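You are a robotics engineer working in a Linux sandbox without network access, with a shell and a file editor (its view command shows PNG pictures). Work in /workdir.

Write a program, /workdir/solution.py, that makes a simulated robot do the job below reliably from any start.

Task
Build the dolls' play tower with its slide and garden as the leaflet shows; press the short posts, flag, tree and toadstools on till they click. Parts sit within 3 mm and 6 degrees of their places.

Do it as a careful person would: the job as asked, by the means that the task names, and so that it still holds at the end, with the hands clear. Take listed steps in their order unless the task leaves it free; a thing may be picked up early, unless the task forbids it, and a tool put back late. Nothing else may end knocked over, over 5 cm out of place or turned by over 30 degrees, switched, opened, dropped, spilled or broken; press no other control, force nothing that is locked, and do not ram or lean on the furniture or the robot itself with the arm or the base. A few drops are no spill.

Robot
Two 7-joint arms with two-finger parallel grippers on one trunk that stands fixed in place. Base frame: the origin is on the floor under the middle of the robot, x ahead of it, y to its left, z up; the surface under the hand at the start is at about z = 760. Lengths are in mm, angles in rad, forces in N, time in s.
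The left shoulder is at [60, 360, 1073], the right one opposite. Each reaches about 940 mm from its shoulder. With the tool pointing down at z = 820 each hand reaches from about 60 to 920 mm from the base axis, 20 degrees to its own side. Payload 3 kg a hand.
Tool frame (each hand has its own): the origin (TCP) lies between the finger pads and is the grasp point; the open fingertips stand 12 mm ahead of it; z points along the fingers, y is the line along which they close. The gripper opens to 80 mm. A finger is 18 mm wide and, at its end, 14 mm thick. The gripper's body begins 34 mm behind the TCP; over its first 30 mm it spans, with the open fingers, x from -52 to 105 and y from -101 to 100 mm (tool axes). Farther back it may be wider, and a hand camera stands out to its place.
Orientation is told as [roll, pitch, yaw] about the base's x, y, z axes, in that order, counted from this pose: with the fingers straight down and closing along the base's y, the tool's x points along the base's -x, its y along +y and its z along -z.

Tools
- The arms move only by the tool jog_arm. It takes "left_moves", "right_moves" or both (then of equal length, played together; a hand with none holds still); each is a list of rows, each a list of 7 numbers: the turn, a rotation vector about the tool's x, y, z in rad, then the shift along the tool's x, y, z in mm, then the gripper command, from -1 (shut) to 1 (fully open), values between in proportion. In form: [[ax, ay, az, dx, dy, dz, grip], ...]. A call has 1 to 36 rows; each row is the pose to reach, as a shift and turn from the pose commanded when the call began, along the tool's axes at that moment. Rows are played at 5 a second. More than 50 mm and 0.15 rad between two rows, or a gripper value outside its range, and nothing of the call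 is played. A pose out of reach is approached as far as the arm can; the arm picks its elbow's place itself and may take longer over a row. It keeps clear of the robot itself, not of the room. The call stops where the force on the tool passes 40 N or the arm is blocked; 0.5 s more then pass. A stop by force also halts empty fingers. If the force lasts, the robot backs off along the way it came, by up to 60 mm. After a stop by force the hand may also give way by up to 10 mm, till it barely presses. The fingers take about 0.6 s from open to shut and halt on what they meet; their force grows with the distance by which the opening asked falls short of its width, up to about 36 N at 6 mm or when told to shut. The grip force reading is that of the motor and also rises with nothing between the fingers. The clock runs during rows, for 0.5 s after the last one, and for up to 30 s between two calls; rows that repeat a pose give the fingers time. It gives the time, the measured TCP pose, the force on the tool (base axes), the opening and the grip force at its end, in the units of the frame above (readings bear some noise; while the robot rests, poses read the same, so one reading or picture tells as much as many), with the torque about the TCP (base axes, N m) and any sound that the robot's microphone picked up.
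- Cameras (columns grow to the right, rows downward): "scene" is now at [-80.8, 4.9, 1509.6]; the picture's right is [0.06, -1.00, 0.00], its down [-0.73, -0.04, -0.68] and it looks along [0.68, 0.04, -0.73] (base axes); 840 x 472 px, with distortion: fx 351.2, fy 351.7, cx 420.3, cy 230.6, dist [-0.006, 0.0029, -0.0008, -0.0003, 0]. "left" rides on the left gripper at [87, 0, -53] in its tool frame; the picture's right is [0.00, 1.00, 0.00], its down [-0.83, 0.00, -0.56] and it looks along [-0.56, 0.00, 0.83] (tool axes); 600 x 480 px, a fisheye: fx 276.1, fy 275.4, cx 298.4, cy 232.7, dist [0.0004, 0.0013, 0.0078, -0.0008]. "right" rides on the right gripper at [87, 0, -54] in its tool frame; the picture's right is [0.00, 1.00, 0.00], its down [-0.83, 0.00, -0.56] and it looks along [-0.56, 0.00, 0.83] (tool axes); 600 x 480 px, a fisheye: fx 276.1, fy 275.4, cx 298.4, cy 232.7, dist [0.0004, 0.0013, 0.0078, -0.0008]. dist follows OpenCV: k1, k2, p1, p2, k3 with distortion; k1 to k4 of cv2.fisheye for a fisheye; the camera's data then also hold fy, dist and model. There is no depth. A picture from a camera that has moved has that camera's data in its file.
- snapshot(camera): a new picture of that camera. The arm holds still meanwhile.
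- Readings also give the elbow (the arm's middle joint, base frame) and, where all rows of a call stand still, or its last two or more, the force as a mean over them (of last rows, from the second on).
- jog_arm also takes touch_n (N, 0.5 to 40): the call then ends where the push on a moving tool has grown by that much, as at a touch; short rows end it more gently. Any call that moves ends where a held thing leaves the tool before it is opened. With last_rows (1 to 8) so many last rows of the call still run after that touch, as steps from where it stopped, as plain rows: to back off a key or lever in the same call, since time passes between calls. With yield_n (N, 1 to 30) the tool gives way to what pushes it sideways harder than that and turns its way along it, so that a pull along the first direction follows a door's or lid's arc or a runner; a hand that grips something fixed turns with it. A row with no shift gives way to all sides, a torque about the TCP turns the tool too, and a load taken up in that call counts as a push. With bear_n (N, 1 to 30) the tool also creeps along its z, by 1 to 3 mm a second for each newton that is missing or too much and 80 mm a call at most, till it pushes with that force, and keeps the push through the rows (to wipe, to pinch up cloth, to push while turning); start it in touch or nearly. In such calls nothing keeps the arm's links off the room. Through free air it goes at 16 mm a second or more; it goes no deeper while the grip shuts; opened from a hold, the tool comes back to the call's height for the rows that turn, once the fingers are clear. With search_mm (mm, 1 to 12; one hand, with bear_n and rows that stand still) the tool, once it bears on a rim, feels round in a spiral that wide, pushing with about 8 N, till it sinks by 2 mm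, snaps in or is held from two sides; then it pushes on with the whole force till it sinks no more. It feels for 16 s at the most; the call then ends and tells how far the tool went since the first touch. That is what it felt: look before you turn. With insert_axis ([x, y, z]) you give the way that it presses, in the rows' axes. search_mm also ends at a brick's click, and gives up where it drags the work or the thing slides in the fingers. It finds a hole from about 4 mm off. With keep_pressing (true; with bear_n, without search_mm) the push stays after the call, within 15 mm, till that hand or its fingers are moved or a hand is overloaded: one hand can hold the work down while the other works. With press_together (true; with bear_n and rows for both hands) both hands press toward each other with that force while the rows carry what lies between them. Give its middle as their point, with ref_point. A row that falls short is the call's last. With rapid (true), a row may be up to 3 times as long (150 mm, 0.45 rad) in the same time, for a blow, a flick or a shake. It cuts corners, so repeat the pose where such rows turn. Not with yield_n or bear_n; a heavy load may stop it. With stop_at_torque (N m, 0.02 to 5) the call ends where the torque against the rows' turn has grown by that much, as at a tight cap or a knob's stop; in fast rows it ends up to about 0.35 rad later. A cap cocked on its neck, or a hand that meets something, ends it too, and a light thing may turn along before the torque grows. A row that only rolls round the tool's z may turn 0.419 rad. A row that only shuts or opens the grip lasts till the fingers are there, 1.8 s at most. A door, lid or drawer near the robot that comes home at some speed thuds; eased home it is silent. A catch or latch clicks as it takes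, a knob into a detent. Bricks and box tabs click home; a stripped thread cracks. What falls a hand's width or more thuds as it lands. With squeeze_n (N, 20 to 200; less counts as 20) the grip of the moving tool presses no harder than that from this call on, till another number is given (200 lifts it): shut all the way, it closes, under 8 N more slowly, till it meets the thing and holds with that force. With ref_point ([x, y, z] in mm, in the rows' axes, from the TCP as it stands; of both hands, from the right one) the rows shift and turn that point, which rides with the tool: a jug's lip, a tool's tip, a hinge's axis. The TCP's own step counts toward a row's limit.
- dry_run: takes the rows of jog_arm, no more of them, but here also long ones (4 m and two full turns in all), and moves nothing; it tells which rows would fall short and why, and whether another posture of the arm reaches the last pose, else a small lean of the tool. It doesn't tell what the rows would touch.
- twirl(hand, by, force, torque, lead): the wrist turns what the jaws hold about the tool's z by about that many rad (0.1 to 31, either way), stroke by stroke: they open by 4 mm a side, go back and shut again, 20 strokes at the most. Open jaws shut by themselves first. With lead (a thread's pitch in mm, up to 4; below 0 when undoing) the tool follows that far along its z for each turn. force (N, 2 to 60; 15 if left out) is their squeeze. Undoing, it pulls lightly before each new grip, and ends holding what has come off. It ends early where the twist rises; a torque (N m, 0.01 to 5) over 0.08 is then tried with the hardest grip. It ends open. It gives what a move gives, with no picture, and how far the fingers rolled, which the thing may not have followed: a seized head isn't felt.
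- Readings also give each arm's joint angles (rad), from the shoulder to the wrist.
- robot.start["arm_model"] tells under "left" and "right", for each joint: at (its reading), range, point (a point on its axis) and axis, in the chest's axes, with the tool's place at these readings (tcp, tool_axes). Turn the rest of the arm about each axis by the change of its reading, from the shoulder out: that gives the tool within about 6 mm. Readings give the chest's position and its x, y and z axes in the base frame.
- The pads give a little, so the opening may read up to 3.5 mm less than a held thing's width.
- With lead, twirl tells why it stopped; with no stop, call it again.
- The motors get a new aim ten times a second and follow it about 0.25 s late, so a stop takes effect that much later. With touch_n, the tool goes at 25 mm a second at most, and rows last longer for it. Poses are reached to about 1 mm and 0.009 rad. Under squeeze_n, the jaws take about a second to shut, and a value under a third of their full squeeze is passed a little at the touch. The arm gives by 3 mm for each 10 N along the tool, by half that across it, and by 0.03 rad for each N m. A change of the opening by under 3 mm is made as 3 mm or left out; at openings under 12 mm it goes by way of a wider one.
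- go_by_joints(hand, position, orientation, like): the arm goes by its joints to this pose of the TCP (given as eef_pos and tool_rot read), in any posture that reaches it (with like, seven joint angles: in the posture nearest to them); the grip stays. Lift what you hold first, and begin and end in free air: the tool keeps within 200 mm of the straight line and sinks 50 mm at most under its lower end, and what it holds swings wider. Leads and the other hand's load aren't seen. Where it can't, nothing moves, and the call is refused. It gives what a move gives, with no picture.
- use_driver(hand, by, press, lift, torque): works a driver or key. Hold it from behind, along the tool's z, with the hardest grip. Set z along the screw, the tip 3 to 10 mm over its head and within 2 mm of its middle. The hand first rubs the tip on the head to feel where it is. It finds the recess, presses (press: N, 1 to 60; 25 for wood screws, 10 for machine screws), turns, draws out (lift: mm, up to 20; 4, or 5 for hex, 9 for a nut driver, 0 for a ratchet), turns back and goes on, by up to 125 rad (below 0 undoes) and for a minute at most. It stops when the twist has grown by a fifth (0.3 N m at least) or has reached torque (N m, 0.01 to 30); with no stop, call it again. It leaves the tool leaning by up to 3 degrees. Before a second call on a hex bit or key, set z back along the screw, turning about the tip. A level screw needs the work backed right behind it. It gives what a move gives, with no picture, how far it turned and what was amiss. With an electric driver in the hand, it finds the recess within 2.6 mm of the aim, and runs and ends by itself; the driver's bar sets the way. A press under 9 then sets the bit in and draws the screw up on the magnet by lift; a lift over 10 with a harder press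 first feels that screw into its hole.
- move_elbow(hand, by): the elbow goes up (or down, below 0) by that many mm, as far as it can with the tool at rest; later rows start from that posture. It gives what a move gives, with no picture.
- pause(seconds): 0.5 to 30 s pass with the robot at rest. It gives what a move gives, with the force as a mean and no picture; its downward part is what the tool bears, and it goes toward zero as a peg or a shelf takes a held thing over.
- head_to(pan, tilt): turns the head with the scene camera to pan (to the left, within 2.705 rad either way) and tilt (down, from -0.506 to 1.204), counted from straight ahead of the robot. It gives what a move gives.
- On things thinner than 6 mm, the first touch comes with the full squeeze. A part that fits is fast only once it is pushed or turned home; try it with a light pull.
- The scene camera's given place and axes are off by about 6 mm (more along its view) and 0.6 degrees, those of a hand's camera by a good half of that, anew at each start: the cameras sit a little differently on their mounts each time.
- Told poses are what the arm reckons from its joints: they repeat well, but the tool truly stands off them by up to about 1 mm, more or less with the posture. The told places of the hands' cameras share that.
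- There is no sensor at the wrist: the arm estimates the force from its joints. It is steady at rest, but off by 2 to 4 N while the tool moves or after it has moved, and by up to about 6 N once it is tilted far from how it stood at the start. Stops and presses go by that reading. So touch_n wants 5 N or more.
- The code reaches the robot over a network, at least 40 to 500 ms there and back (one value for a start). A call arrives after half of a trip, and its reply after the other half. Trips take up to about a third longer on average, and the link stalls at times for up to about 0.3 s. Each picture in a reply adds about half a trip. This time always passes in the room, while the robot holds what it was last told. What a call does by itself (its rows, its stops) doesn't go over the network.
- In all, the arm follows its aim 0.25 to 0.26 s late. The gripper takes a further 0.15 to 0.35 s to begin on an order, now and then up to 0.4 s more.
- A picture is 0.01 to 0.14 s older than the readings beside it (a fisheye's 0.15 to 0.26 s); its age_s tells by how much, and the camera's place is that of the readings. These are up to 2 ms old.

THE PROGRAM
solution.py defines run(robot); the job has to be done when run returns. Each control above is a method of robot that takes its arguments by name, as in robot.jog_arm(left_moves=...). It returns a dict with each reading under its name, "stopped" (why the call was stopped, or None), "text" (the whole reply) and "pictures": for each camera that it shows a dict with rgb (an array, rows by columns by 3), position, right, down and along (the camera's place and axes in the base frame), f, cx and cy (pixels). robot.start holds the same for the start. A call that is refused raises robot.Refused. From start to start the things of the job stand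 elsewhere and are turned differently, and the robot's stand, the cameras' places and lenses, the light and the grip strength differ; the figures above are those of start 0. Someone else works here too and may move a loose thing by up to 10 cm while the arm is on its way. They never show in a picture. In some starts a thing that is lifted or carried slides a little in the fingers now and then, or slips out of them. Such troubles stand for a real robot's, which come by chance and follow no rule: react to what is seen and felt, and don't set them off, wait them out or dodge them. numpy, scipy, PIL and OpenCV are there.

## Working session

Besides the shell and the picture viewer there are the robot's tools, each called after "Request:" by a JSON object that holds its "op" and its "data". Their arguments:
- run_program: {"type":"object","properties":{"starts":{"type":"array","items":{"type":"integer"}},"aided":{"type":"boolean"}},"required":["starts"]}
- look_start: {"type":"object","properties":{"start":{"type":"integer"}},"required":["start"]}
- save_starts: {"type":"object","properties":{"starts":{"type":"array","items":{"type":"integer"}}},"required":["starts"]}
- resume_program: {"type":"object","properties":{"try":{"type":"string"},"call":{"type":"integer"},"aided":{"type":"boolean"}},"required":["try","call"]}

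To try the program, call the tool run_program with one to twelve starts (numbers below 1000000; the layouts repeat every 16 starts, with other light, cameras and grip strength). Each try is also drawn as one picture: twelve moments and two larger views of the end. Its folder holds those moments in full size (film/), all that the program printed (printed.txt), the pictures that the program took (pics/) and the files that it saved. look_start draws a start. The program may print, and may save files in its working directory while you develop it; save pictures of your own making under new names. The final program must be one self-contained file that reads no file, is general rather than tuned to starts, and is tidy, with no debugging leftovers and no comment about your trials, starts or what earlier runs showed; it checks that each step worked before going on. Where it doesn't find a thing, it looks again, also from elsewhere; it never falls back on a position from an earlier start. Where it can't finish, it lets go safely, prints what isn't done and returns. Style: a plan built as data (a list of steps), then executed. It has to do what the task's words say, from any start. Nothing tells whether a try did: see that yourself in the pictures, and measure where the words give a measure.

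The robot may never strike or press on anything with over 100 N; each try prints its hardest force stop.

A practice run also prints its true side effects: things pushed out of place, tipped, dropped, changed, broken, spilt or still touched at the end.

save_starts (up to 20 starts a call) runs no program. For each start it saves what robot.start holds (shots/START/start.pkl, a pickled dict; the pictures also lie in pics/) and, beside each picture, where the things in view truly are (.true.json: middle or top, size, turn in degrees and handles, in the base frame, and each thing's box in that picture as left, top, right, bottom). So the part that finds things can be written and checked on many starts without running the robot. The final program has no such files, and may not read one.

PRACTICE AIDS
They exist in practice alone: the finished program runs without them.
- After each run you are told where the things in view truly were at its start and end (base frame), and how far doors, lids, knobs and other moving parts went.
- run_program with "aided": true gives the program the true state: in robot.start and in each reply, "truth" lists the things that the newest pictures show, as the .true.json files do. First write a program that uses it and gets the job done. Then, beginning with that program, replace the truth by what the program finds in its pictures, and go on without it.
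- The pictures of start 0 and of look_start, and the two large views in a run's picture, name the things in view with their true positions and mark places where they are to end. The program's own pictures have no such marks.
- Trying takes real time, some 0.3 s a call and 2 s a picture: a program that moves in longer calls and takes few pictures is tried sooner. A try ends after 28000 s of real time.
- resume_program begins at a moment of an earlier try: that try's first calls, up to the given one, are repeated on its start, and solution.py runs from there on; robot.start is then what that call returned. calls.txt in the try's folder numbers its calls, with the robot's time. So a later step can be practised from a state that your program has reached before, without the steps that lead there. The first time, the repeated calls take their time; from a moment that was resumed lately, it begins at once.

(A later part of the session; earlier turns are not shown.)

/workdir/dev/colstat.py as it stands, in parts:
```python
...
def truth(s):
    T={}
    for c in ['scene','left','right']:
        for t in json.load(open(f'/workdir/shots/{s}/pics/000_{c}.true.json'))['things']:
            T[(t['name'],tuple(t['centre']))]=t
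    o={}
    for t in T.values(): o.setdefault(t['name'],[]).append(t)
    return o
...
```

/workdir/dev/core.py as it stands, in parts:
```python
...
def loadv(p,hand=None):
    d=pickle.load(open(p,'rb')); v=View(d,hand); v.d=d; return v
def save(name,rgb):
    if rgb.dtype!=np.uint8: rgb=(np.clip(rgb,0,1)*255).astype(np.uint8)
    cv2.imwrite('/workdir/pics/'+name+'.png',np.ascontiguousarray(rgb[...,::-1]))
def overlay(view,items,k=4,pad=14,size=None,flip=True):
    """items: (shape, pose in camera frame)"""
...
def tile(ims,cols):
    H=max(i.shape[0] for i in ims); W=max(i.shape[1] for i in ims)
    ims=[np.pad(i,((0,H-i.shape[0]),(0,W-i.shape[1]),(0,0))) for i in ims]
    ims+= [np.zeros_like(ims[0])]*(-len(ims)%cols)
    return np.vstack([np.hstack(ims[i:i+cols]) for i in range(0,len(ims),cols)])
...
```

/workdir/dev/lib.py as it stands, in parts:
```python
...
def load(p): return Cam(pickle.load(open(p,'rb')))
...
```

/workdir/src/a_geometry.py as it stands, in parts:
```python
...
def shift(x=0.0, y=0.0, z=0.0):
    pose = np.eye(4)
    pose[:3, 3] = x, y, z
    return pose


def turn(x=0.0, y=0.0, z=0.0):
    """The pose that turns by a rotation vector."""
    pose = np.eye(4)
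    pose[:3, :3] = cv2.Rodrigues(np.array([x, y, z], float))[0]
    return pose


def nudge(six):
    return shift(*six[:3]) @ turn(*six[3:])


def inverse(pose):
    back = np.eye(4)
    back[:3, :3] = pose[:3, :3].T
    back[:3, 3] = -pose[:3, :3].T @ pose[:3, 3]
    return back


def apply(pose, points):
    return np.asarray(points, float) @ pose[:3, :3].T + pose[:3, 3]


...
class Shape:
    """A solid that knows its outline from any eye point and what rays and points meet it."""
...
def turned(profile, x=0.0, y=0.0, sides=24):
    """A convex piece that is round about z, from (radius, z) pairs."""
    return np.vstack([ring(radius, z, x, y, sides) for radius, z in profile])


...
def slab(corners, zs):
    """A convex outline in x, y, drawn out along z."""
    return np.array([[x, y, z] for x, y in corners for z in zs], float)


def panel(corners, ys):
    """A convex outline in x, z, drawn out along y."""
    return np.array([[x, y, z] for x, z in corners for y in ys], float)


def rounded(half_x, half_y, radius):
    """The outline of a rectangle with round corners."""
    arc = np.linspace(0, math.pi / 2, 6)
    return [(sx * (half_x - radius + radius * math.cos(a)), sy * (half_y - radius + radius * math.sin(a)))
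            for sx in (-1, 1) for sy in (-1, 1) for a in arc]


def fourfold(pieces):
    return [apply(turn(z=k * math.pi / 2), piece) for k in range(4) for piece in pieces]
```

```bash
cd /workdir && cat src/c_vision.py && cat dev/core.py && cat dev/lib.py && cat dev/cal1.py
```

```text
# ---------------------------------------------------------------------------
# Pictures and fitting outlines to them
# ---------------------------------------------------------------------------

# Hue (degrees), its tolerance and the least saturation of each colour.
HUES = {
    "red": (1, 11, 0.50), "brown": (22, 9, 0.45), "yellow": (45, 12, 0.66), "lawn": (93, 22, 0.30),
    "leaf": (131, 18, 0.33), "teal": (188, 18, 0.33), "blue": (222, 15, 0.36), "purple": (269, 20, 0.24),
    "magenta": (316, 17, 0.26), "pink": (343, 14, 0.20), "sand": (40, 22, 0.14),
}


def ramp(values, middle, width):
    return np.clip((values - middle) / width + 0.5, 0, 1)


class View:
    """One picture with its lens, the camera's told pose, and how likely each pixel has a colour."""

    def __init__(self, picture, hand=None, tool=None, opening=None):
        self.hand, self.tool, self.opening = hand, tool, opening
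        left, _, right = np.linalg.svd(np.array([picture["right"], picture["down"], picture["along"]], float).T)
        self.told = shift(*picture["position"])
        self.told[:3, :3] = left @ right
        self.focal = np.array([picture["f"], picture.get("fy", picture["f"])], float)
        self.centre = np.array([picture["cx"], picture["cy"]], float)
        self.fisheye = picture.get("model") == "fisheye"
        self.dist = np.array(picture.get("dist", np.zeros(5)), float)
        rgb = np.asarray(picture["rgb"], np.float32)[..., :3] / 255
        self.size = np.array(rgb.shape[1::-1])
        self.rgb = self._balanced(rgb)
        self.hsv = cv2.cvtColor(cv2.GaussianBlur(self.rgb, (0, 0), 0.7), cv2.COLOR_RGB2HSV)
        self.maps = {}

    def _balanced(self, rgb):
        """The picture without its colour cast, judged by the gripper's white body or the whole scene."""
        grey = np.median((rgb[-40:-10, 200:-200] if self.fisheye else rgb).reshape(-1, 3), axis=0) + 1e-3
        return rgb * (grey.mean() / grey).astype(np.float32)

    def _bend(self, angle):
        square = angle * angle
        k = self.dist
        return 1 + square * (k[0] + square * (k[1] + square * (k[2] + square * k[3])))

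    def pixels(self, points):
        """Where points in the camera's frame show."""
        flat, depth = points[..., :2], points[..., 2:]
        if self.fisheye:
            off = np.linalg.norm(flat, axis=-1, keepdims=True) + 1e-9
            angle = np.arctan2(off, depth)
            return flat / off * angle * self._bend(angle) * self.focal + self.centre
        flat = flat / np.maximum(depth, 1e-3)
        square = np.minimum((flat * flat).sum(-1, keepdims=True), 4)
        return flat * (1 + square * (self.dist[0] + square * self.dist[1])) * self.focal + self.centre

    def rays(self, pixels):
        """The directions in a hand camera's frame that show at these pixels."""
        flat = (pixels - self.centre) / self.focal
        bent = np.linalg.norm(flat, axis=-1, keepdims=True) + 1e-9
        angle = bent
        for _ in range(5):
            angle = bent / self._bend(angle)
        return np.concatenate([flat / bent * np.sin(angle), np.cos(angle)], -1)

    def shows(self, pixels, margin=4):
        inside = ((pixels > margin) & (pixels < self.size - 1 - margin)).all(-1)
        if self.fisheye:
            inside &= np.linalg.norm((pixels - self.centre) / self.focal, axis=-1) < 1.05
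        return inside

    def likely(self, colour):
        if colour not in self.maps:
            hue, saturation, value = cv2.split(self.hsv)
            if colour in HUES:
                middle, tolerance, least = HUES[colour]
                chance = (ramp(-np.abs(wrap(hue - middle, 360)), -tolerance, tolerance / 2)
                          * ramp(saturation, least, 0.12) * ramp(value, 0.08, 0.06))
            elif colour == "white":
                chance = ramp(-saturation, -0.19, 0.1) * ramp(value, 0.28, 0.1)
            else:
                chance = ramp(-value / (cv2.blur(value, (41, 41)) + 1e-3), -0.55, 0.3)
            self.maps[colour] = chance.astype(np.float32)
        return self.maps[colour]


def sample(image, pixels):
    """The image's values at a two-dimensional array of pixels."""
    return cv2.remap(image, pixels.astype(np.float32), None, cv2.INTER_LINEAR)


@dataclass
class Edges:
    """Outline points of a model and the picture's edges that were found beside them."""
    points: np.ndarray
    normals: np.ndarray
    weights: np.ndarray
    sought: float
    focal: float

    def misses(self, pose):
        """By how many pixels the points miss their edges, with the model at this pose in the camera's frame."""
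        return (unit(apply(pose, self.points)) * self.normals).sum(1) * self.focal


def find_edges(view, shape, colour, pose, reach, blockers=()):
    """Seeks the rim of a colour within reach (pixels) of the outline of a shape at a pose in the camera's frame."""
    points, tangents, outward = shape.outline(inverse(pose)[:3, 3])
    seen = apply(pose, points)
    tangents, outward = tangents @ pose[:3, :3].T, outward @ pose[:3, :3].T
    depth, rays = np.linalg.norm(seen, axis=1), unit(seen)
    pixels = view.pixels(seen)
    keep = view.shows(pixels)
    for other, other_pose in blockers:
        back = inverse(other_pose)
        for side in (-0.008, 0.008):
            keep[keep] = other.entry(back[:3, 3], (rays + side * outward)[keep] @ back[:3, :3].T) > depth[keep] - 1
    if not keep.any():
        return Edges(np.zeros((0, 3)), np.zeros((0, 3)), np.zeros(0), 0.0, view.focal[0])
    points, tangents, outward, depth, rays, pixels = (a[keep] for a in (points, tangents, outward, depth, rays, pixels))
    lengths = np.minimum(np.linalg.norm(np.cross(rays, tangents), axis=1) / depth * view.focal[0], 3)
    across = unit(view.pixels(rays + 0.002 * outward) - pixels)

    pad = 9
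    offsets = np.arange(-int(2 * reach) - pad, int(2 * reach) + pad + 1) / 2
    lines = pixels[:, None] + across[:, None] * offsets[:, None]
    summed = np.cumsum(sample(view.likely(colour), lines), axis=1)
    spots = np.arange(pad, len(offsets) - pad)
    drop = (summed[:, spots - 1] - summed[:, spots - 5] - summed[:, spots + 4] + summed[:, spots]) / 4
    best = np.argmax(drop * (1 - 0.4 * (offsets[spots] / reach) ** 2), axis=1)
    row = np.arange(len(points))
    found = drop[row, best] > 0.35
    spot = spots[best]

    colours = sample(view.rgb, lines)[row[:, None], spot[:, None] + np.arange(-7, 8)]
    contrast = unit(colours[:, 2:5].mean(1) - colours[:, 10:13].mean(1))
    profile = (colours * contrast[:, None]).sum(2)
    slope = profile[:, :-4] + profile[:, 1:-3] - profile[:, 3:-1] - profile[:, 4:]
    peak = np.argmax(slope[:, 1:-1], axis=1) + 1
    before, at, after = (slope[row, peak + k] for k in (-1, 0, 1))
    found &= (at >= before) & (at >= after) & (at > 0.02)
    fine = 0.5 * (before - after) / np.minimum(before - 2 * at + after, -1e-6)
    offset = offsets[spot] + (peak - 5 + np.clip(fine, -1, 1)) / 2

    normals = unit(np.cross(view.rays(pixels + across * offset[:, None]), tangents))
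    normals *= np.sign((normals * outward).sum(1))[:, None]
    return Edges(points[found], normals[found], lengths[found], float(lengths.sum()), view.focal[0])


@dataclass
class Fit:
    values: np.ndarray
    spread: np.ndarray
    matched: float
    sought: float
    edges: list

    @property
    def share(self):
        """The part of the visible outline that lies on an edge."""
        return self.matched / max(self.sought, 1.0)


def fit(sights, poses_at, sigmas, reaches=(8, 4, 2), start=None):
    """Finds the values that lay outlines best on the pictures' edges.

    sights lists (view, shape, colour, blockers); poses_at(values) gives each sight's pose in its camera's
    frame; sigmas tell how far from 0 each value is expected.
    """
    sigmas = np.asarray(sigmas, float)
    values = np.zeros(len(sigmas)) if start is None else np.array(start, float)
    for reach in reaches:
        edges = [find_edges(view, shape, colour, pose, reach, blockers)
                 for (view, shape, colour, blockers), pose in zip(sights, poses_at(values))]
        lengths = np.concatenate([e.weights for e in edges])

        def misses(at):
            return np.concatenate([e.misses(pose) for e, pose in zip(edges, poses_at(at))])

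        now = misses(values)
        slopes = np.column_stack([(misses(values + 1e-5 * step) - now) / 1e-5 for step in np.eye(len(values))])
        change = np.zeros(len(values))
        for scale in np.geomspace(reach / 1.5, max(reach / 5, 0.4), 6):
            weights = 0.3 * lengths / (1 + ((now + slopes @ change) / scale) ** 2) ** 2
            stiffness = slopes.T @ (slopes * weights[:, None]) + np.diag(sigmas ** -2)
            change = -np.linalg.solve(stiffness, slopes.T @ (weights * now) + values / sigmas ** 2)
        values = values + change
    matched = lengths[np.abs(misses(values)) < 1.2].sum()
    return Fit(values, np.sqrt(np.diag(np.linalg.inv(stiffness))), matched, sum(e.sought for e in edges), edges)


import glob,pickle,sys
for _f in sorted(glob.glob('/workdir/src/[a-c]_*.py')):
    exec(compile(open(_f).read(),_f,'exec'))
def loadv(p,hand=None):
    d=pickle.load(open(p,'rb')); v=View(d,hand); v.d=d; return v
def save(name,rgb):
    if rgb.dtype!=np.uint8: rgb=(np.clip(rgb,0,1)*255).astype(np.uint8)
    cv2.imwrite('/workdir/pics/'+name+'.png',np.ascontiguousarray(rgb[...,::-1]))
def overlay(view,items,k=4,pad=14,size=None,flip=True):
    """items: (shape, pose in camera frame)"""
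    px=np.vstack([view.pixels(apply(T,s.outline(inverse(T)[:3,3],2000)[0])) for s,T in items])
    lo=np.maximum(px.min(0)-pad,0).astype(int); hi=np.minimum(px.max(0)+pad,view.size).astype(int)
    if size:
        k=min(size[0]/(hi-lo)[0],size[1]/(hi-lo)[1]); c=(lo+hi)/2; W,H=size
    else:
        c=(lo+hi)/2; W,H=((hi-lo)*k).astype(int)
    M=np.array([[k,0,W/2-k*c[0]],[0,k,H/2-k*c[1]]])
    if flip: M=np.array([[-k,0,W/2+k*c[0]],[0,-k,H/2+k*c[1]]])
    im=(np.clip(cv2.warpAffine(view.rgb,M,(int(W),int(H)),flags=cv2.INTER_CUBIC),0,1)*255).astype(np.uint8)
    for u in px@M[:,:2].T+M[:,2]:
        cv2.circle(im,(int(round(u[0]*16)),int(round(u[1]*16))),14,(255,255,0),-1,cv2.LINE_AA,4)
    return im
def ortho(view,cam,o,ex,ey,w,h,res=5,step=10,grid=True):
    """plane through o; ex to the right, ey up; grid labelled in plane coordinates about o"""
    u=(np.arange(int(w*res))+.5)/res-w/2; v=h/2-(np.arange(int(h*res))+.5)/res
    P=np.asarray(o,float)+u[None,:,None]*np.asarray(ex,float)+v[:,None,None]*np.asarray(ey,float)
    im=(np.clip(cv2.remap(view.rgb,view.pixels(apply(inverse(cam),P)).astype(np.float32),None,cv2.INTER_CUBIC),0,1)*255).astype(np.uint8)
    if grid:
      for k in range(-60,61):
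        x=int(round((k*step+w/2)*res-.5)); y=int(round((h/2-k*step)*res-.5))
        if 0<=x<im.shape[1]:
            im[::4,x]=(255,255,255) if k else (0,0,255); cv2.putText(im,str(k*step),(x+2,12),0,.4,(0,0,0),1)
        if 0<=y<im.shape[0]:
            im[y,::4]=(255,255,255) if k else (0,0,255); cv2.putText(im,str(k*step),(2,y-2),0,.4,(0,0,0),1)
    return im
def tile(ims,cols):
    H=max(i.shape[0] for i in ims); W=max(i.shape[1] for i in ims)
    ims=[np.pad(i,((0,H-i.shape[0]),(0,W-i.shape[1]),(0,0))) for i in ims]
    ims+= [np.zeros_like(ims[0])]*(-len(ims)%cols)
    return np.vstack([np.hstack(ims[i:i+cols]) for i in range(0,len(ims),cols)])
np.set_printoptions(precision=2,suppress=True,linewidth=160)
import numpy as np, cv2, pickle, math
from scipy.spatial.transform import Rotation as Rot
R0=np.diag([-1.,1,-1])
def rpy2R(r): return Rot.from_euler('xyz',r).as_matrix()@R0
def R2rpy(R): return Rot.from_matrix(R@R0).as_euler('xyz')
def Rz(a): return Rot.from_euler('z',a).as_matrix()
def Ry(a): return Rot.from_euler('y',a).as_matrix()
def Rx(a): return Rot.from_euler('x',a).as_matrix()
def ori(yaw=0,pitch=0,roll=0):
    return Rz(np.radians(yaw))@Ry(np.radians(pitch))@Rx(np.radians(roll))@R0
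class Bot:
    def __init__(s,robot):
        s.r=robot; s.last=robot.start; s.n=0
        s.grip={h:(1. if robot.start[h+'_width']>70 else -1.) for h in('left','right')}
    def pose(s,h):
        return np.array(s.last[h+'_eef_pos'],float), rpy2R(s.last[h+'_tool_rot'])
    def rows(s,h,p,R,grip=None,step=40,astep=0.13):
        p0,Ra=s.pose(h)
        d=Ra.T@(np.array(p,float)-p0); rv=Rot.from_matrix(Ra.T@R).as_rotvec()
        n=max(1,int(math.ceil(max(np.linalg.norm(d)/step,np.linalg.norm(rv)/astep))))
        g=s.grip[h] if grip is None else grip
        return [list(map(float,list(rv*k/n)+list(d*k/n)+[g])) for k in range(1,n+1)]
    def move(s,h,p,R=None,grip=None,step=40,astep=0.13,hold=1,**kw):
        if R is None: R=s.pose(h)[1]
        if grip is not None: s.grip[h]=grip
        while True:
            rows=s.rows(h,p,R,None,step,astep)
            done=len(rows)+hold<=36
            rows=(rows+[rows[-1]]*hold)[:36]
            s.last=s.r.jog_arm(**{h+'_moves':rows},**kw)
            if s.last['stopped']: print('STOP',s.last['stopped'])
            if done or s.last['stopped']: return s.last
    def snap(s,cam,name=None):
        r=s.r.snapshot(camera=cam)
        pic=r['pictures'][cam]
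        if name:
            d=dict(pic); d['truth']=r.get('truth'); d['state']={k:v for k,v in s.last.items() if k not in('pictures','text','truth')}
            pickle.dump(d,open(name+'.pkl','wb'))
        return pic

class Cam:
    def __init__(s,d):
        s.d=d; s.p=np.array(d['position'],float)
        R=np.array([d['right'],d['down'],d['along']],float).T
        u,_,vt=np.linalg.svd(R); s.R=u@vt
        s.fx=d['f']; s.fy=d['fy']; s.cx=d['cx']; s.cy=d['cy']; s.k=np.array(d['dist'],float); s.fish=d['model']=='fisheye'
        s.rgb=d.get('rgb')
    def project(s,P):
        q=(np.asarray(P,float)-s.p)@s.R
        x,y,z=q[...,0],q[...,1],q[...,2]
        if s.fish:
            r=np.hypot(x,y)+1e-12; t=np.arctan2(r,z); t2=t*t
            td=t*(1+t2*(s.k[0]+t2*(s.k[1]+t2*(s.k[2]+t2*s.k[3]))))
            return np.stack([s.fx*td*x/r+s.cx,s.fy*td*y/r+s.cy],-1)
        a=x/z;b=y/z;r2=a*a+b*b;k=s.k
        f=1+r2*(k[0]+r2*(k[1]+r2*k[4]))
        return np.stack([s.fx*(a*f+2*k[2]*a*b+k[3]*(r2+2*a*a))+s.cx,s.fy*(b*f+k[2]*(r2+2*b*b)+2*k[3]*a*b)+s.cy],-1)
    def ray(s,uv):
        uv=np.asarray(uv,float); a=(uv[...,0]-s.cx)/s.fx; b=(uv[...,1]-s.cy)/s.fy
        if s.fish:
            td=np.hypot(a,b)+1e-12; t=td.copy()
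            for _ in range(8):
                t2=t*t; t=td/(1+t2*(s.k[0]+t2*(s.k[1]+t2*(s.k[2]+t2*s.k[3]))))
            v=np.stack([np.sin(t)*a/td,np.sin(t)*b/td,np.cos(t)],-1)
        else:
            x,y=a.copy(),b.copy();k=s.k
            for _ in range(8):
                r2=x*x+y*y;f=1+r2*(k[0]+r2*(k[1]+r2*k[4]))
                x,y=(a-2*k[2]*x*y-k[3]*(r2+2*x*x))/f,(b-k[2]*(r2+2*y*y)-2*k[3]*x*y)/f
            v=np.stack([x,y,np.ones_like(x)],-1); v/=np.linalg.norm(v,axis=-1,keepdims=True)
        return v@s.R.T
    def onz(s,uv,z):
        v=s.ray(uv); return s.p+v*((z-s.p[2])/v[...,2])[...,None]
    def plane(s,o,ex,ey,w,h,res=4,img=None):
        """picture of the plane through o: columns along ex, rows along ey"""
        u=(np.arange(int(w*res))+.5)/res-w/2; v=(np.arange(int(h*res))+.5)/res-h/2
        P=np.asarray(o,float)+u[None,:,None]*np.asarray(ex,float)+v[:,None,None]*np.asarray(ey,float)
        m=s.project(P).astype(np.float32)
        return cv2.remap(s.rgb if img is None else img,m[...,0],m[...,1],cv2.INTER_CUBIC)
def load(p): return Cam(pickle.load(open(p,'rb')))
def tri(cams,uvs):
    A=np.zeros((3,3));b=np.zeros(3)
    for c,uv in zip(cams,uvs):
        v=c.ray(uv);M=np.eye(3)-np.outer(v,v);A+=M;b+=M@c.p
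    return np.linalg.solve(A,b)
def save(name,rgb): cv2.imwrite('/workdir/pics/'+name+'.png',np.ascontiguousarray(rgb[...,::-1]))
CAMP=np.array([87.,0,-53]); CAMA=np.array([-0.5628,0,0.8266])
def viewpose(target,dist,yaw,pitch,off=0.):
    """tool pose whose camera sees target at dist, off rad above the optical axis"""
    R=ori(yaw,pitch)
    a=Ry(off)@CAMA
    return np.asarray(target,float)-R@(CAMP+a*dist),R
def grid(im,w,h,res,step=10,ox=0,oy=0,sx=1,sy=1):
    im=im.copy()
    for k in range(-60,61):
        x=int(round(((k*step-ox)*sx+w/2)*res-.5)); y=int(round(((k*step-oy)*sy+h/2)*res-.5))
        if 0<=x<im.shape[1]:
            im[::3,x]=(255,255,255) if k%5 else (0,0,255); cv2.putText(im,str(k*step),(x+2,12),0,.38,(0,0,0),1)
        if 0<=y<im.shape[0]:
            im[y,::3]=(255,255,255) if k%5 else (0,0,255); cv2.putText(im,str(k*step),(2,y-2),0,.38,(0,0,0),1)
    return im
import sys; sys.path.insert(0,'/workdir/dev')
from core import *
D='runs/005_start6/'
def ell(x,y,a,b,ang,z): 
    t=(np.arange(24)+.5)*np.pi/12
    p=np.column_stack([a*np.cos(t),b*np.sin(t)])@np.array([[np.cos(ang),np.sin(ang)],[-np.sin(ang),np.cos(ang)]])+[x,y]
    return slab(p,(z-0.03,z))
outline=Shape([np.vstack([slab(rounded(130,85,14),(0,7)),slab(rounded(129,84,13),(8,))])],3)
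stones=Shape([ell(x,y,8,6,0.5,8.1) for x,y in((14,-66),(33,-54),(52,-42))])
holes=Shape([turned([(5.3,19.2),(5.3,19.23)],x,y) for x,y in((-78,-18),(2,-18),(2,62),(-78,62),(92,-52))])
L=[(outline,'lawn'),(stones,'sand'),(holes,'dark')]
for h in('left','right'):
    V=[loadv(D+f'cal_{h}{i}.pkl') for i in range(8)]
    P0=shift(613,36,760)@turn(z=-91*DEG)
    sights=[(v,s,c,()) for v in V for s,c in L]
    def poses(x): 
        P=P0@nudge([x[0],x[1],x[2],x[10],x[11],x[3]]); M=nudge(x[4:10])
        return [inverse(v.told@M)@P for v in V for _ in L]
    f=fit(sights,poses,[5,5,3,.05,3,3,3,.01,.01,.01,.002,.002],(12,6,3,2))
    print(h,f.values[[0,1,2,4,5,6]],f.values[[3,7,8,9,10,11]]/DEG,f.share,f.spread[[0,1,2,4,5,6]])
    Ts=poses(f.values)
    for k in range(8):
        g=fit(sights[3*k:3*k+3],lambda x:[Ts[3*k]@nudge([x[0],x[1],x[2],0,0,x[3]])]*3,[3,3,3,.02],(3,2))
        print('  view',k,g.values[:3],(g.values[3]/DEG).round(2),[(round(float(np.median(e.misses(Ts[3*k]@nudge([*g.values[:3],0,0,g.values[3]])))),2)) for e in g.edges])
    pickle.dump((nudge(f.values[4:10]),P0@nudge([*f.values[:3],0,0,f.values[3]])),open(f'dev/cal6_{h}.pkl','wb'))
```

View /workdir/start0/pics/000_scene.png

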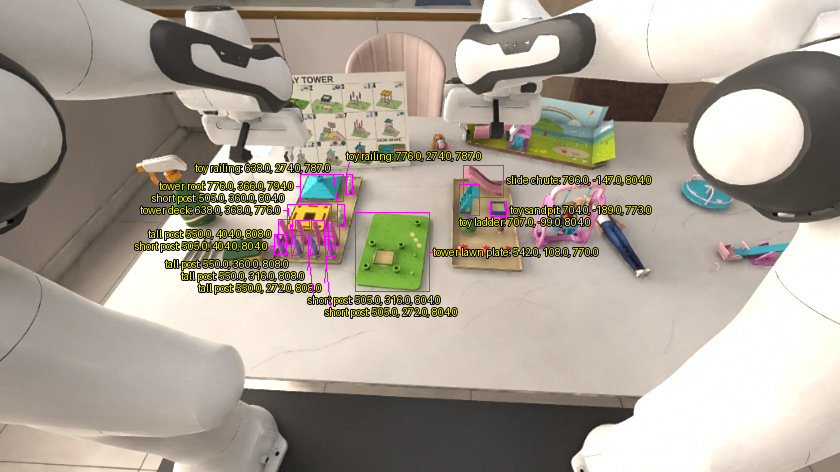

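```bash
cd /workdir && ls runs/004_start6 runs/006_start6 runs/007_start6 shots/0 shots/0/pics && cat dev/colstat.py dev/sideview.py && cat shots/0/pics/*scene*.true.json | head -c 3500
```

```text
runs/004_start6:
calls.txt
deck0.pkl
deck1.pkl
film
film.png
lad0.pkl
lad1.pkl
leaf00.pkl
leaf01.pkl
leaf02.pkl
leaf03.pkl
leaf10.pkl
leaf11.pkl
leaf12.pkl
leaf13.pkl
leaf20.pkl
leaf21.pkl
leaf22.pkl
leaf23.pkl
leafframe.pkl
pics
plate0.pkl
plateA0.pkl
plateA1.pkl
plateB0.pkl
plateB1.pkl
posts0.pkl
posts1.pkl
printed.txt
roof0.pkl
roof1.pkl
slide0.pkl
slide1.pkl
solution.py
toad0.pkl
toad1.pkl
tree0.pkl
tree1.pkl

runs/006_start6:
calls.txt
crown_0.pkl
crown_1.pkl
crown_pre.pkl
crown_shut.pkl
crown_up.pkl
deck_0.pkl
deck_1.pkl
deck_pre.pkl
deck_shut.pkl
deck_up.pkl
film
film.png
flag_0.pkl
flag_1.pkl
flag_2.pkl
flag_pre.pkl
flag_shut.pkl
flag_up.pkl
ladder_0.pkl
ladder_1.pkl
ladder_2.pkl
ladder_pre.pkl
ladder_shut.pkl
ladder_up.pkl
pics
printed.txt
rail_0.pkl
rail_1.pkl
rail_pre.pkl
rail_shut.pkl
rail_up.pkl
roof_0.pkl
roof_1.pkl
roof_pre.pkl
roof_shut.pkl
roof_up.pkl
sand_0.pkl
sand_1.pkl
sand_pre.pkl
sand_shut.pkl
sand_up.pkl
short_0.pkl
short_1.pkl
short_pre.pkl
short_shut.pkl
short_up.pkl
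slide_0.pkl
slide_1.pkl
slide_2.pkl
slide_3.pkl
slide_pre.pkl
slide_shut.pkl
slide_up.pkl
solution.py
tall_0.pkl
tall_1.pkl
tall_pre.pkl
tall_shut.pkl
tall_up.pkl
toad_0.pkl
toad_1.pkl
toad_pre.pkl
toad_shut.pkl
toad_up.pkl
trunk_0.pkl
trunk_1.pkl
trunk_pre.pkl
trunk_shut.pkl
trunk_up.pkl

runs/007_start6:
calls.txt
film
film.png
hand0.pkl
hand1.pkl
hand2.pkl
pics
printed.txt
solution.py

shots/0:
pics
start.pkl

shots/0/pics:
000_left.json
000_left.png
000_left.true.json
000_right.json
000_right.png
000_right.true.json
000_scene.json
000_scene.png
000_scene.true.json
import sys; sys.path.insert(0,'/workdir/dev')
from lib import *
import json
# colour samples of the parts in the start pictures
def truth(s):
    T={}
    for c in ['scene','left','right']:
        for t in json.load(open(f'/workdir/shots/{s}/pics/000_{c}.true.json'))['things']:
            T[(t['name'],tuple(t['centre']))]=t
    o={}
    for t in T.values(): o.setdefault(t['name'],[]).append(t)
    return o
if __name__=='__main__':
    import matplotlib; matplotlib.use('Agg'); import matplotlib.pyplot as plt
    fig,ax=plt.subplots(4,4,figsize=(16,12))
    for s in range(16):
        d=pickle.load(open(f'/workdir/shots/{s}/start.pkl','rb')); T=truth(s)
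        px=[]
        for h,key,off in(('left','tower deck',(0,-25)),('right','toy sandpit',(-40,45))):
            c=Cam(d['pictures'][h]); o=np.array(T[key][0]['centre'])+[off[0],off[1],0]
            im=c.plane(o+[10,0,10],[0,1,0],[1,0,0],300,440,0.7).reshape(-1,3).astype(float)
            w=c.rgb[440:470,250:350].reshape(-1,3).mean(0)
            px.append(im*w.mean()/w); print(s,h,w.round())
        px=np.vstack(px).clip(0,255); hsv=cv2.cvtColor((px[None]/255).astype(np.float32),cv2.COLOR_RGB2HSV)[0]
        ok=hsv[:,2]>.15
        a=ax[s//4,s%4]; a.scatter(hsv[ok,0],hsv[ok,1],c=px[ok]/255,s=1); a.set_xticks(range(0,361,30)); a.grid()
    plt.tight_layout(); plt.savefig('/workdir/pics/v.png',dpi=100)
import sys; sys.path.insert(0,'/workdir/dev')
from core import *
D='runs/006_start6/'
M={h:pickle.load(open(f'dev/cal6_{h}.pkl','rb'))[0] for h in('left','right')}
def toolpose(st,h):
    T=shift(*st[h+'_eef_pos']); T[:3,:3]=Rotation.from_euler('xyz',st[h+'_tool_rot']).as_matrix(); return T@FINGERS_DOWN
def side(n,h,w,hh,res,dz=-20,dy=0,grid=True):
    o='right' if h=='left' else 'left'
    v=loadv(D+n+'.pkl'); T=toolpose(v.d['state'],h); sg=1 if h=='left' else -1
    v.rgb=np.clip(v.rgb,0,1)**0.7
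    im=ortho(v,v.told@M[o],T[:3,3]+[0,dy,dz],[sg,0,0],[0,0,1],w,hh,res,10,grid)
    return im
if __name__=='__main__':
    ims=[side(n,'left',60,110,6) for n in('short_0','tall_0','rail_0','rail_1')]+[side('short_1','left',60,110,6,grid=False)]
    ims2=[side('roof_0','left',150,80,6),side('deck_0','left',150,80,6)]
    save('v',np.vstack([tile(ims,5),tile(ims2,2)]))
{"time_s": 0.0, "things": [{"name": "tower lawn plate", "centre": [542.0, 108.0, 770.0], "size": [260.0, 170.0, 20.0], "yaw": -3.0, "tilt": 0, "foot_top_z": [760.0, 780.0], "box": [355, 212, 429, 291]}, {"name": "toy sandpit", "centre": [704.0, -189.0, 773.0], "size": [44.0, 44.0, 18.0], "yaw": -91.0, "tilt": 0, "foot_top_z": [764.0, 782.0], "box": [490, 201, 506, 216]}, {"name": "tall post", "centre": [550.0, 404.0, 808.0], "size": [17.0, 17.0, 89.0], "yaw": -90.0, "tilt": 0, "foot_top_z": [764.0, 853.0], "box": [278, 219, 292, 244]}, {"name": "tall post", "centre": [550.0, 360.0, 808.0], "size": [17.0, 17.0, 89.0], "yaw": -90.0, "tilt": 0, "foot_top_z": [764.0, 853.0], "box": [295, 220, 309, 245]}, {"name": "tall post", "centre": [550.0, 316.0, 808.0], "size": [17.0, 17.0, 89.0], "yaw": -90.0, "tilt": 0, "foot_top_z": [764.0, 853.0], "box": [311, 220, 324, 245]}, {"name": "tall post", "centre": [550.0, 272.0, 808.0], "size": [17.0, 17.0, 89.0], "yaw": -90.0, "tilt": 0, "foot_top_z": [764.0, 853.0], "box": [328, 221, 339, 246]}, {"name": "tower deck", "centre": [638.0, 368.0, 776.0], "size": [104.0, 104.0, 9.0], "yaw": -90.0, "tilt": 0, "foot_top_z": [772.0, 780.0], "box": [287, 204, 331, 231]}, {"name": "slide chute", "centre": [796.0, -147.0, 804.0], "size": [127.0, 50.0, 79.0], "yaw": -91.0, "tilt": 0, "foot_top_z": [764.0, 843.0], "box": [463, 165, 503, 197]}, {"name": "toy ladder", "centre": [707.0, -99.0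, 804.0], "size": [51.0, 48.0, 79.0], "yaw": 89.0, "tilt": 0, "foot_top_z": [764.0, 843.0], "box": [459, 184, 479, 215]}, {"name": "toy railing", "centre": [638.0, 274.0, 787.0], "size": [56.0, 6.0, 42.0], "yaw": 0.0, "tilt": 0, "foot_top_z": [765.0, 808.0], "box": [337, 204, 344, 226]}, {"name": "toy railing", "centre": [776.0, 274.0, 787.0], "size": [56.0, 6.0, 42.0], "yaw": 0.0, "tilt": 0, "foot_top_z": [765.0, 808.0], "box": [346, 174, 352, 194]}, {"name": "tower roof", "centre": [776.0, 366.0, 794.0], "size": [112.0, 112.0, 60.0], "yaw": -90.0, "tilt": 0, "foot_top_z": [764.0, 824.0], "box": [300, 174, 343, 201]}, {"name": "short post", "centre": [505.0, 404.0, 804.0], "size": [16.0, 16.0, 79.0], "yaw": -90.0, "tilt": 0, "foot_top_z": [765.0, 844.0], "box": [274, 234, 286, 254]}, {"name": "short post", "centre": [505.0, 360.0, 804.0], "size": [16.0, 16.0, 79.0], "yaw": -90.0, "tilt": 0, "foot_top_z": [765.0, 844.0], "box": [291, 235, 303, 255]}, {"name": "short post", "centre": [505.0, 316.0, 804.0], "size": [16.0, 16.0, 79.0], "yaw": -90.0, "tilt": 0, "foot_top_z": [765.0, 844.0], "box": [308, 235, 319, 255]}, {"name": "short post", "centre": [505.0, 272.0, 804.0], "size": [16.0, 16.0, 79.0], "yaw": -90.0, "tilt": 0, "foot_top_z": [765.0, 844.0], "box": [325, 236, 335, 256]}]}
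```

```bash
cd /workdir && cat > dev/t1.py <<'E'
import sys; sys.path.insert(0,'/workdir/dev')
from core import *
ims=[]
for n in ['posts0','roof0','plateA0','toad0','lad0','slide0']:
    v=loadv('runs/004_start6/'+n+'.pkl'); ims.append((np.clip(v.rgb,0,1)*255).astype(np.uint8))
save('v',tile(ims,3))
E
python dev/t1.py
```

```text
(no output)
```

View /workdir/pics/v.png

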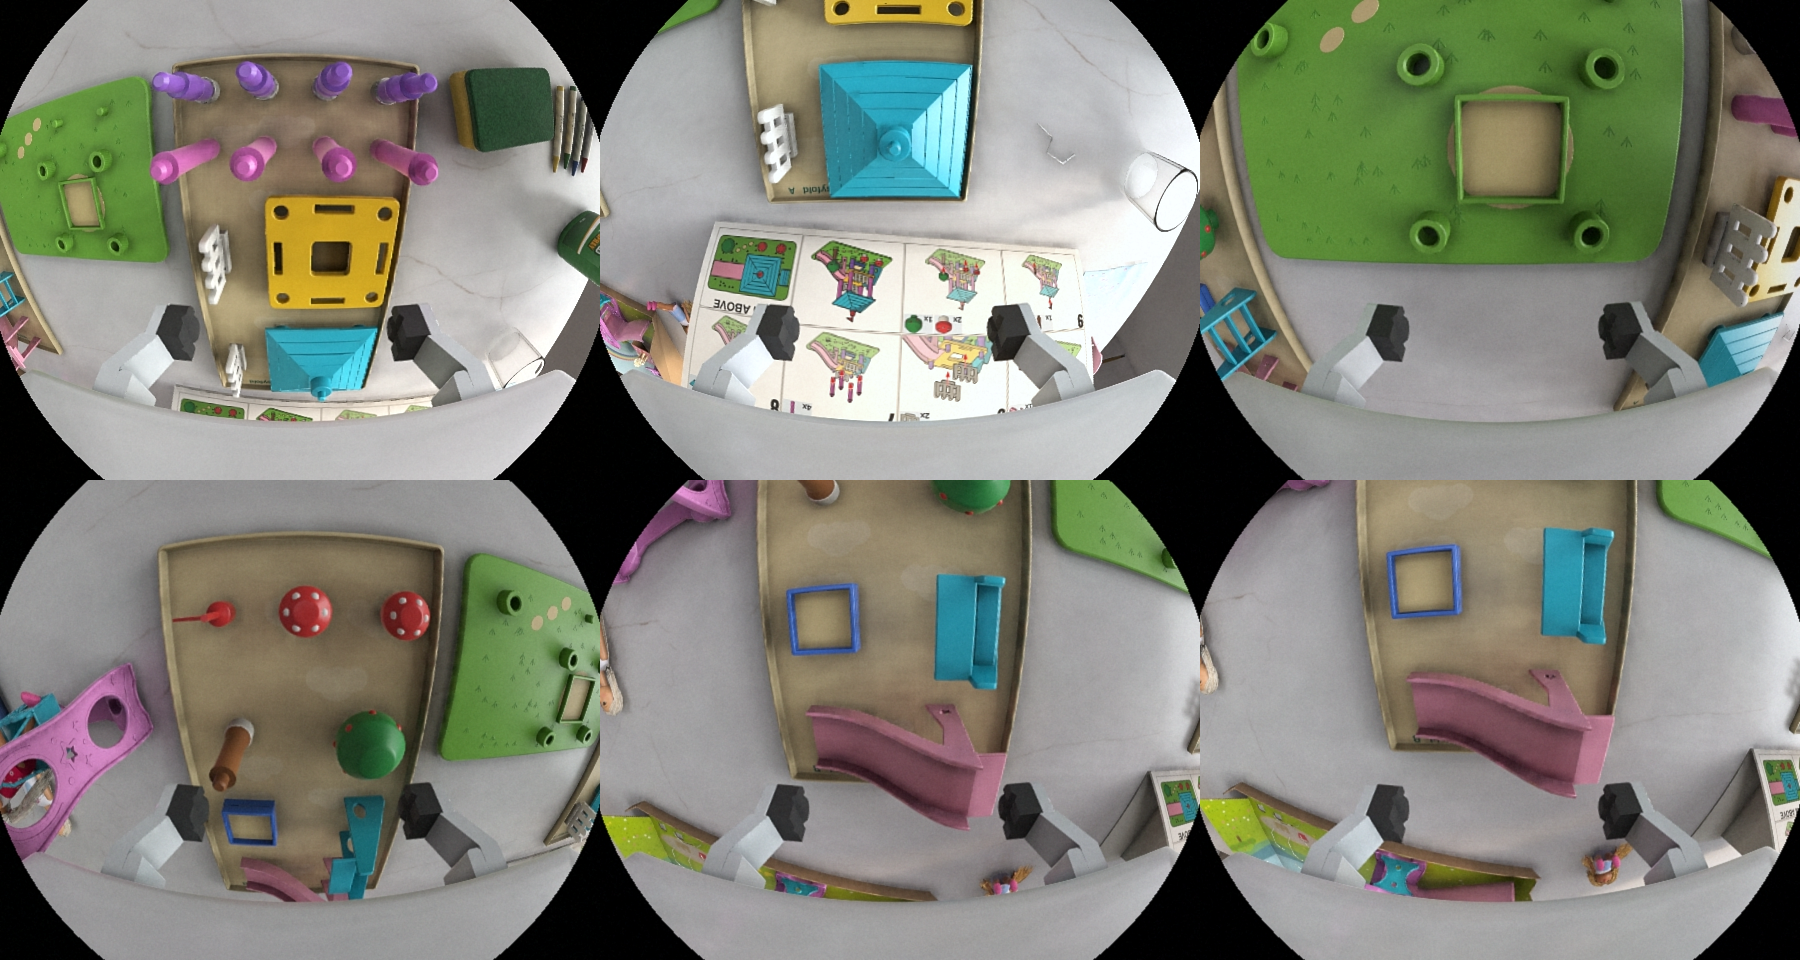

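```bash
cd /workdir && cat > src/b_models.py <<'E'
# ---------------------------------------------------------------------------
# The kit's parts (z = 0 at each part's foot)
# ---------------------------------------------------------------------------

TOWER = (-38, 22)
CORNERS = [(-40, -40), (-40, 40), (40, -40), (40, 40)]
POST_SOCKETS = [(TOWER[0] + x, TOWER[1] + y) for x, y in CORNERS]
TREE_SOCKET = (92, -52)
TOADSTOOL_PINS = [(-84, -60), (-24, -60)]
STONES = [(14, -66), (33, -54), (52, -42)]


def rod(radius, low, high, x=0.0, y=0.0):
    return turned([(radius, low), (radius, high)], x, y)


def both_sides(corners, inner, outer):
    return [panel(corners, (inner, outer)), panel(corners, (-inner, -outer))]


def strip(upper, lower):
    """The four-cornered pieces of the band between two lines of points."""
    return [[upper[k], upper[k + 1], lower[k + 1], lower[k]] for k in range(len(upper) - 1)]


def stone(x, y):
    return apply(shift(x, y) @ turn(z=0.5), rod(1, 8.07, 8.1) * [8, 6, 1])


LAWN = [np.vstack([slab(rounded(130, 85, 14), (0, 7)), slab(rounded(129, 84, 13), (8,))])]
SOCKETS = [rod(9.5, 8, 20, *at) for at in POST_SOCKETS + [TREE_SOCKET]]
PINS = [rod(3.7, 8, 16, *at) for at in TOADSTOOL_PINS]
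HOLES = [rod(5.3, 19.2, 19.23, *at) for at in POST_SOCKETS + [TREE_SOCKET]]

SANDPIT = fourfold([box((18.5, 22), (-22, 22), (0, 18))])
SAND = [box((-18.5, 18.5), (-18.5, 18.5), (0, 10))]
SHORT_POST = [turned([(3.7, 0), (5, 1.3), (5, 11.5)]), rod(8, 11.5, 37), rod(7.5, 37, 57),
              turned([(4.7, 57), (4.7, 78), (3.5, 79.3)])]
TALL_POST = [rod(8.5, 0, 18), rod(7.5, 18, 82), turned([(4.5, 82), (4.5, 88.3), (3.4, 89.5)])]
DECK = fourfold([slab([(x, y) for x, y in rounded(52, 52, 6) if x > 0] + [(46.5, 52), (46.5, -52)], (0, 8.5))
                 .clip([46.5, -52, 0], None),
                 box((16, 39.5), (-35, 35), (0, 8.5)), box((39.5, 46.5), (15.5, 34.2), (0, 8.5)),
                 box((39.5, 46.5), (-34.2, -15.5), (0, 8.5))])
RAILING = ([box((-13.5, 13.5), (-2.8, 2.8), (0, 8)), box((-28, 28), (-3, 3), (8, 15)),
            box((-28, 28), (-3, 3), (29.5, 35))]
           + [panel([(x - 4.5, 15), (x + 4.5, 15), (x + 4.5, 38), (x + 2, 42.5), (x - 2, 42.5), (x - 4.5, 38)], (-2.8, 2.8))
              for x in (-23.5, -7.8, 7.8, 23.5)])
ROOF = ([np.vstack([box((-56, 56), (-56, 56), (9, 12.5)), box((-10, 10), (-10, 10), (37.5,))]),
         rod(10, 37.5, 51.5), turned([(3.7, 51.5), (3.7, 59), (2.8, 60)])] + [rod(10.4, 0, 9, *at) for at in CORNERS])
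TRUNK = [turned([(3.7, 0), (5, 1.3), (5, 11.3)]), turned([(9.2, 11.3), (7.3, 17.5)]), turned([(7.3, 17.5), (6.8, 51)]),
         turned([(6.8, 51), (7.5, 57.3)]), turned([(3.8, 57.3), (3.8, 65.3), (2.9, 66.3)])]
CROWN = [turned([(10, 10), (20, 14.5), (22.7, 19.5), (22.7, 27.5), (19, 36), (11, 45.5), (3, 47.5)])]
CROWN_STEM = [rod(8.5, 0, 10)]
CAP = [turned([(15, 15.3), (15, 22), (12, 26), (7, 29.3)])]
CAP_STEM = [rod(8.5, 0, 15.3)]
FLAG = [turned([(7.7, 0), (7.7, 15), (2, 17)]), rod(1.8, 17, 41), panel([(0, 27), (22.5, 33), (0, 39)], (-0.7, 0.7))]
LADDER = (both_sides([(-23.7, 0), (11, 0), (11, 79), (0, 79), (-7.5, 54), (-23.7, 8)], 20.5, 24)
          + [box((x - 4, x + 4), (-20.5, 20.5), (z - 2, z + 2)) for x, z in ((-14, 16), (-8, 33), (-3, 50))]
          + [box((0, 27), (-24, 24), (65.7, 68.3)), box((19.5, 24.5), (-13, 13), (58.5, 65.7))])
SLIDE_TOP = [(-46.6, 78.5), (-35, 74), (-24, 67), (-8, 52.5), (0, 44.5), (10, 34.5), (20, 27.5), (30, 21.5), (45, 16.5), (63, 13.5)]
SLIDE_BED = [(-46.6, 65.5), (-35, 61), (-24, 54), (-8, 39), (0, 31), (10, 21.5), (20, 13.5), (30, 8), (45, 2.5), (63, 0)]
SLIDE = ([piece for part in strip(SLIDE_TOP, SLIDE_BED) for piece in both_sides(part, 22.5, 25)]
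         + [panel(part, (-22.5, 22.5)) for part in strip([(x, z + 2.8) for x, z in SLIDE_BED], SLIDE_BED)]
         + both_sides([(-46.6, 0), (-24, 0), (-32.5, 34), (-46.6, 34)], 22.5, 25)
         + both_sides([(-46.6, 34), (-32.5, 34), (-30, 58), (-46.6, 66)], 22.5, 25)
         + [box((-63.7, -46.6), (-25, 25), (65.5, 68)), box((-62.1, -57.1), (-13, 13), (58, 65.5))])

E
cat > dev/t2.py <<'E'
import sys; sys.path.insert(0,'/workdir/dev')
from core import *
from colstat import truth
M={h:pickle.load(open(f'dev/cal6_{h}.pkl','rb'))[0] for h in('left','right')}
T=truth(6)
def toolpose(st,h):
    T=shift(*st[h+'_eef_pos']); T[:3,:3]=Rotation.from_euler('xyz',st[h+'_tool_rot']).as_matrix(); return T@FINGERS_DOWN
def LV(n,run='004'):
    v=loadv(f'runs/{run}_start6/{n}.pkl'); st=v.d['state']
    v.hand=min(('left','right'),key=lambda h:np.linalg.norm(np.array(st[h+'_eef_pos'])-v.told[:3,3]))
    v.cam=v.told@M[v.hand]; v.tools={h:toolpose(st,h) for h in M}; return v
def tp(name,i=0):
    t=T[name][i]; return shift(t['centre'][0],t['centre'][1],t['foot_top_z'][0])@turn(z=t['yaw']*DEG)
def test(shape,col,P0,vs,sig=(3,3,2,.05),size=(380,380),six=False):
    def P(x): return P0@(nudge(x) if six else nudge([x[0],x[1],x[2],0,0,x[3]]))
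    f=fit([(v,shape,col,()) for v in vs],lambda x:[inverse(v.cam)@P(x) for v in vs],sig,(10,5,3,2))
    print(col,f.values,round(f.share,2),f.spread)
    return [overlay(v,[(shape,inverse(v.cam)@P(f.values))],size=size) for v in vs],P(f.values)
if __name__=='__main__':
    ims=[]
    ims+=test(Shape(LADDER),'teal',tp('toy ladder')@shift(-1.6),[LV(n) for n in('lad0','lad1','toad0','tree1')])[0]
    ims+=test(Shape(SLIDE),'pink',tp('slide chute'),[LV(n) for n in('lad0','lad1','slide0','slide1')])[0]
    ims+=test(Shape(DECK),'yellow',tp('tower deck'),[LV(n) for n in('deck0','deck1')])[0]
    ims+=test(Shape(SANDPIT),'blue',tp('toy sandpit'),[LV(n) for n in('lad0','toad0')])[0]
    save('v',tile(ims,4))
E
python dev/t2.py
```

```text
teal [-0.85 -0.27  1.24 -0.08] 0.12 [0.51 0.15 0.45 0.02]
pink [-1.21  1.08  1.13  0.  ] 0.8 [0.14 0.2  0.26 0.  ]
yellow [-0.79 -0.55 -1.35  0.  ] 0.67 [0.1  0.1  0.21 0.  ]
blue [-1.33  0.95  0.61  0.01] 0.68 [0.16 0.12 0.27 0.01]
```

View /workdir/pics/v.png

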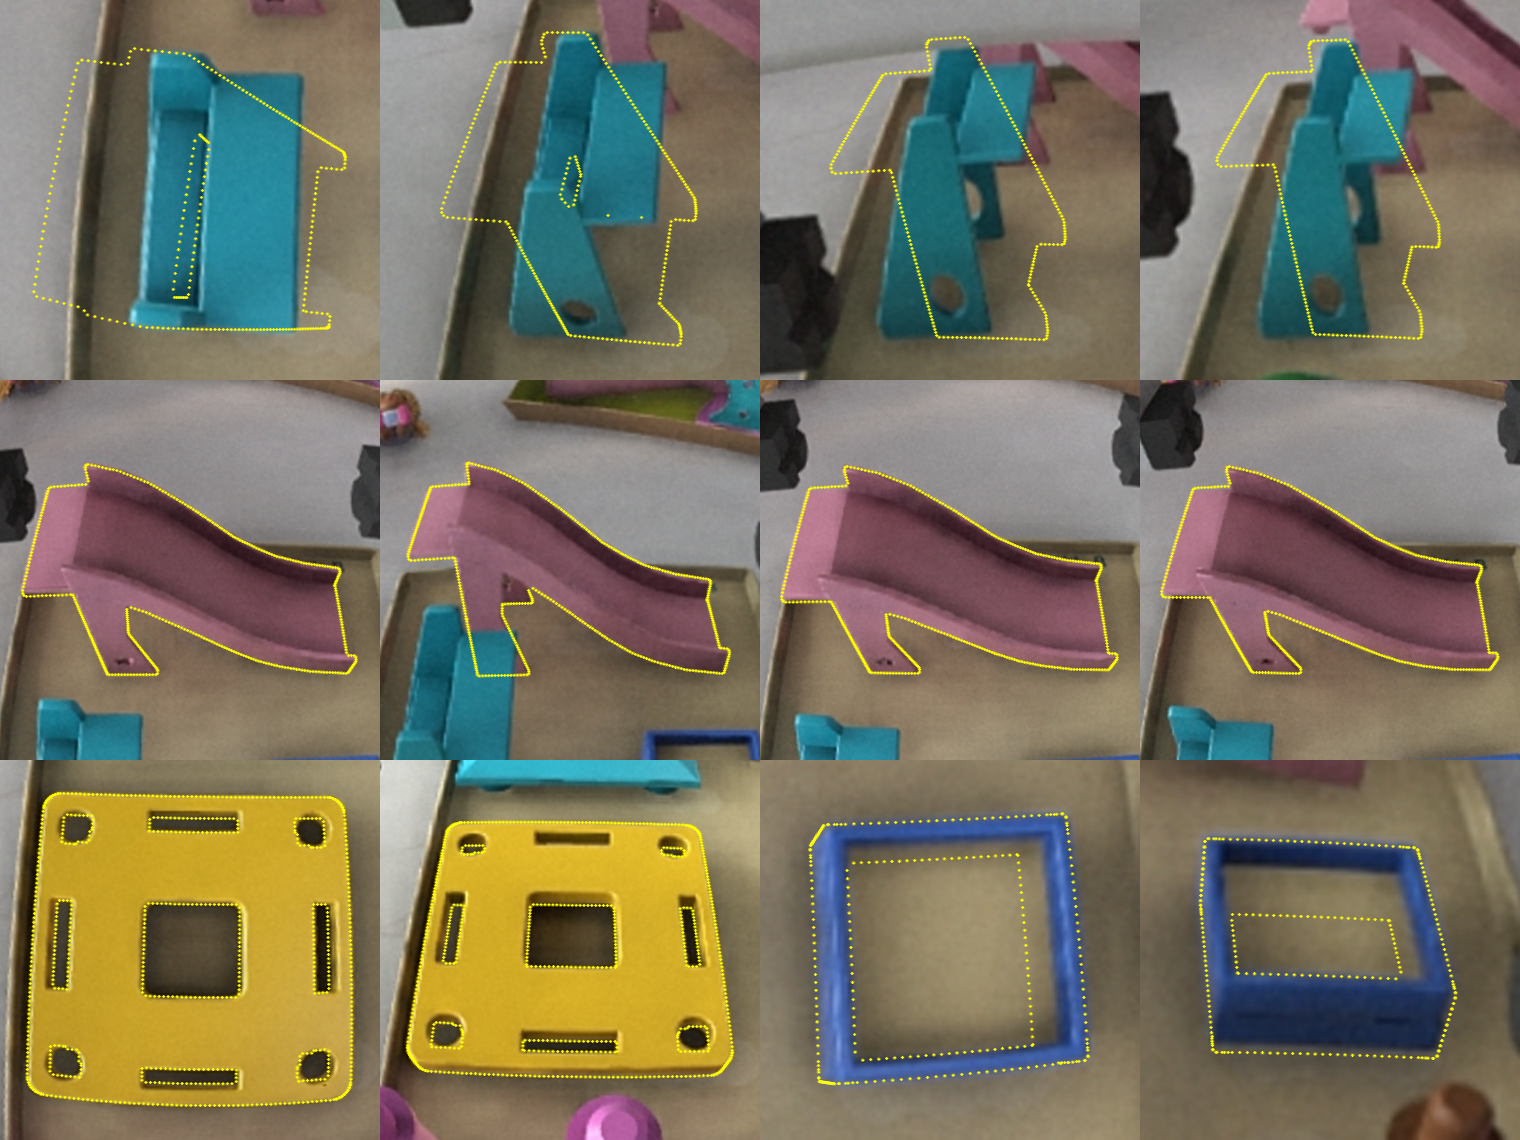

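```bash
cd /workdir && cat > dev/t3.py <<'E'
from t2 import *
ims=[]
S=Shape(LADDER)
ims+=test(S,'teal',tp('toy ladder')@turn(z=np.pi)@shift(-1.6),[LV(n) for n in('lad0','lad1','toad0')],size=(420,420))[0]
vs=[LV(n,'006') for n in('ladder_0','ladder_1','ladder_2','ladder_up')]
for v in vs:
    G=inverse(LV('ladder_shut','006').tools['right'])@tp('toy ladder')@turn(z=np.pi)@shift(-1.6)
    ims+=test(S,'teal',v.tools['right']@G,[v],size=(420,420),six=True,sig=(2,2,2,.02,.02,.02))[0]
save('v',tile(ims,4))
E
cd dev && sed -i "s#'dev/cal6#'/workdir/dev/cal6#; s#f'runs/#f'/workdir/runs/#" t2.py && python t3.py
```

```text
teal [-1.89  0.63  1.04 -0.  ] 0.83 [0.11 0.12 0.27 0.  ]
teal [-0.08  1.21 -0.01  0.   -0.    0.  ] 0.72 [0.43 0.86 0.31 0.02 0.01 0.02]
teal [ 0.27 -0.59 -1.11 -0.01 -0.02 -0.01] 0.73 [0.77 0.21 0.13 0.   0.01 0.01]
teal [ 0.08  0.66  0.88 -0.02  0.01 -0.01] 0.68 [0.58 0.58 0.41 0.   0.01 0.01]
teal [-2.25  1.14  1.01  0.   -0.    0.  ] 0.58 [0.18 0.14 0.16 0.   0.   0.01]
```

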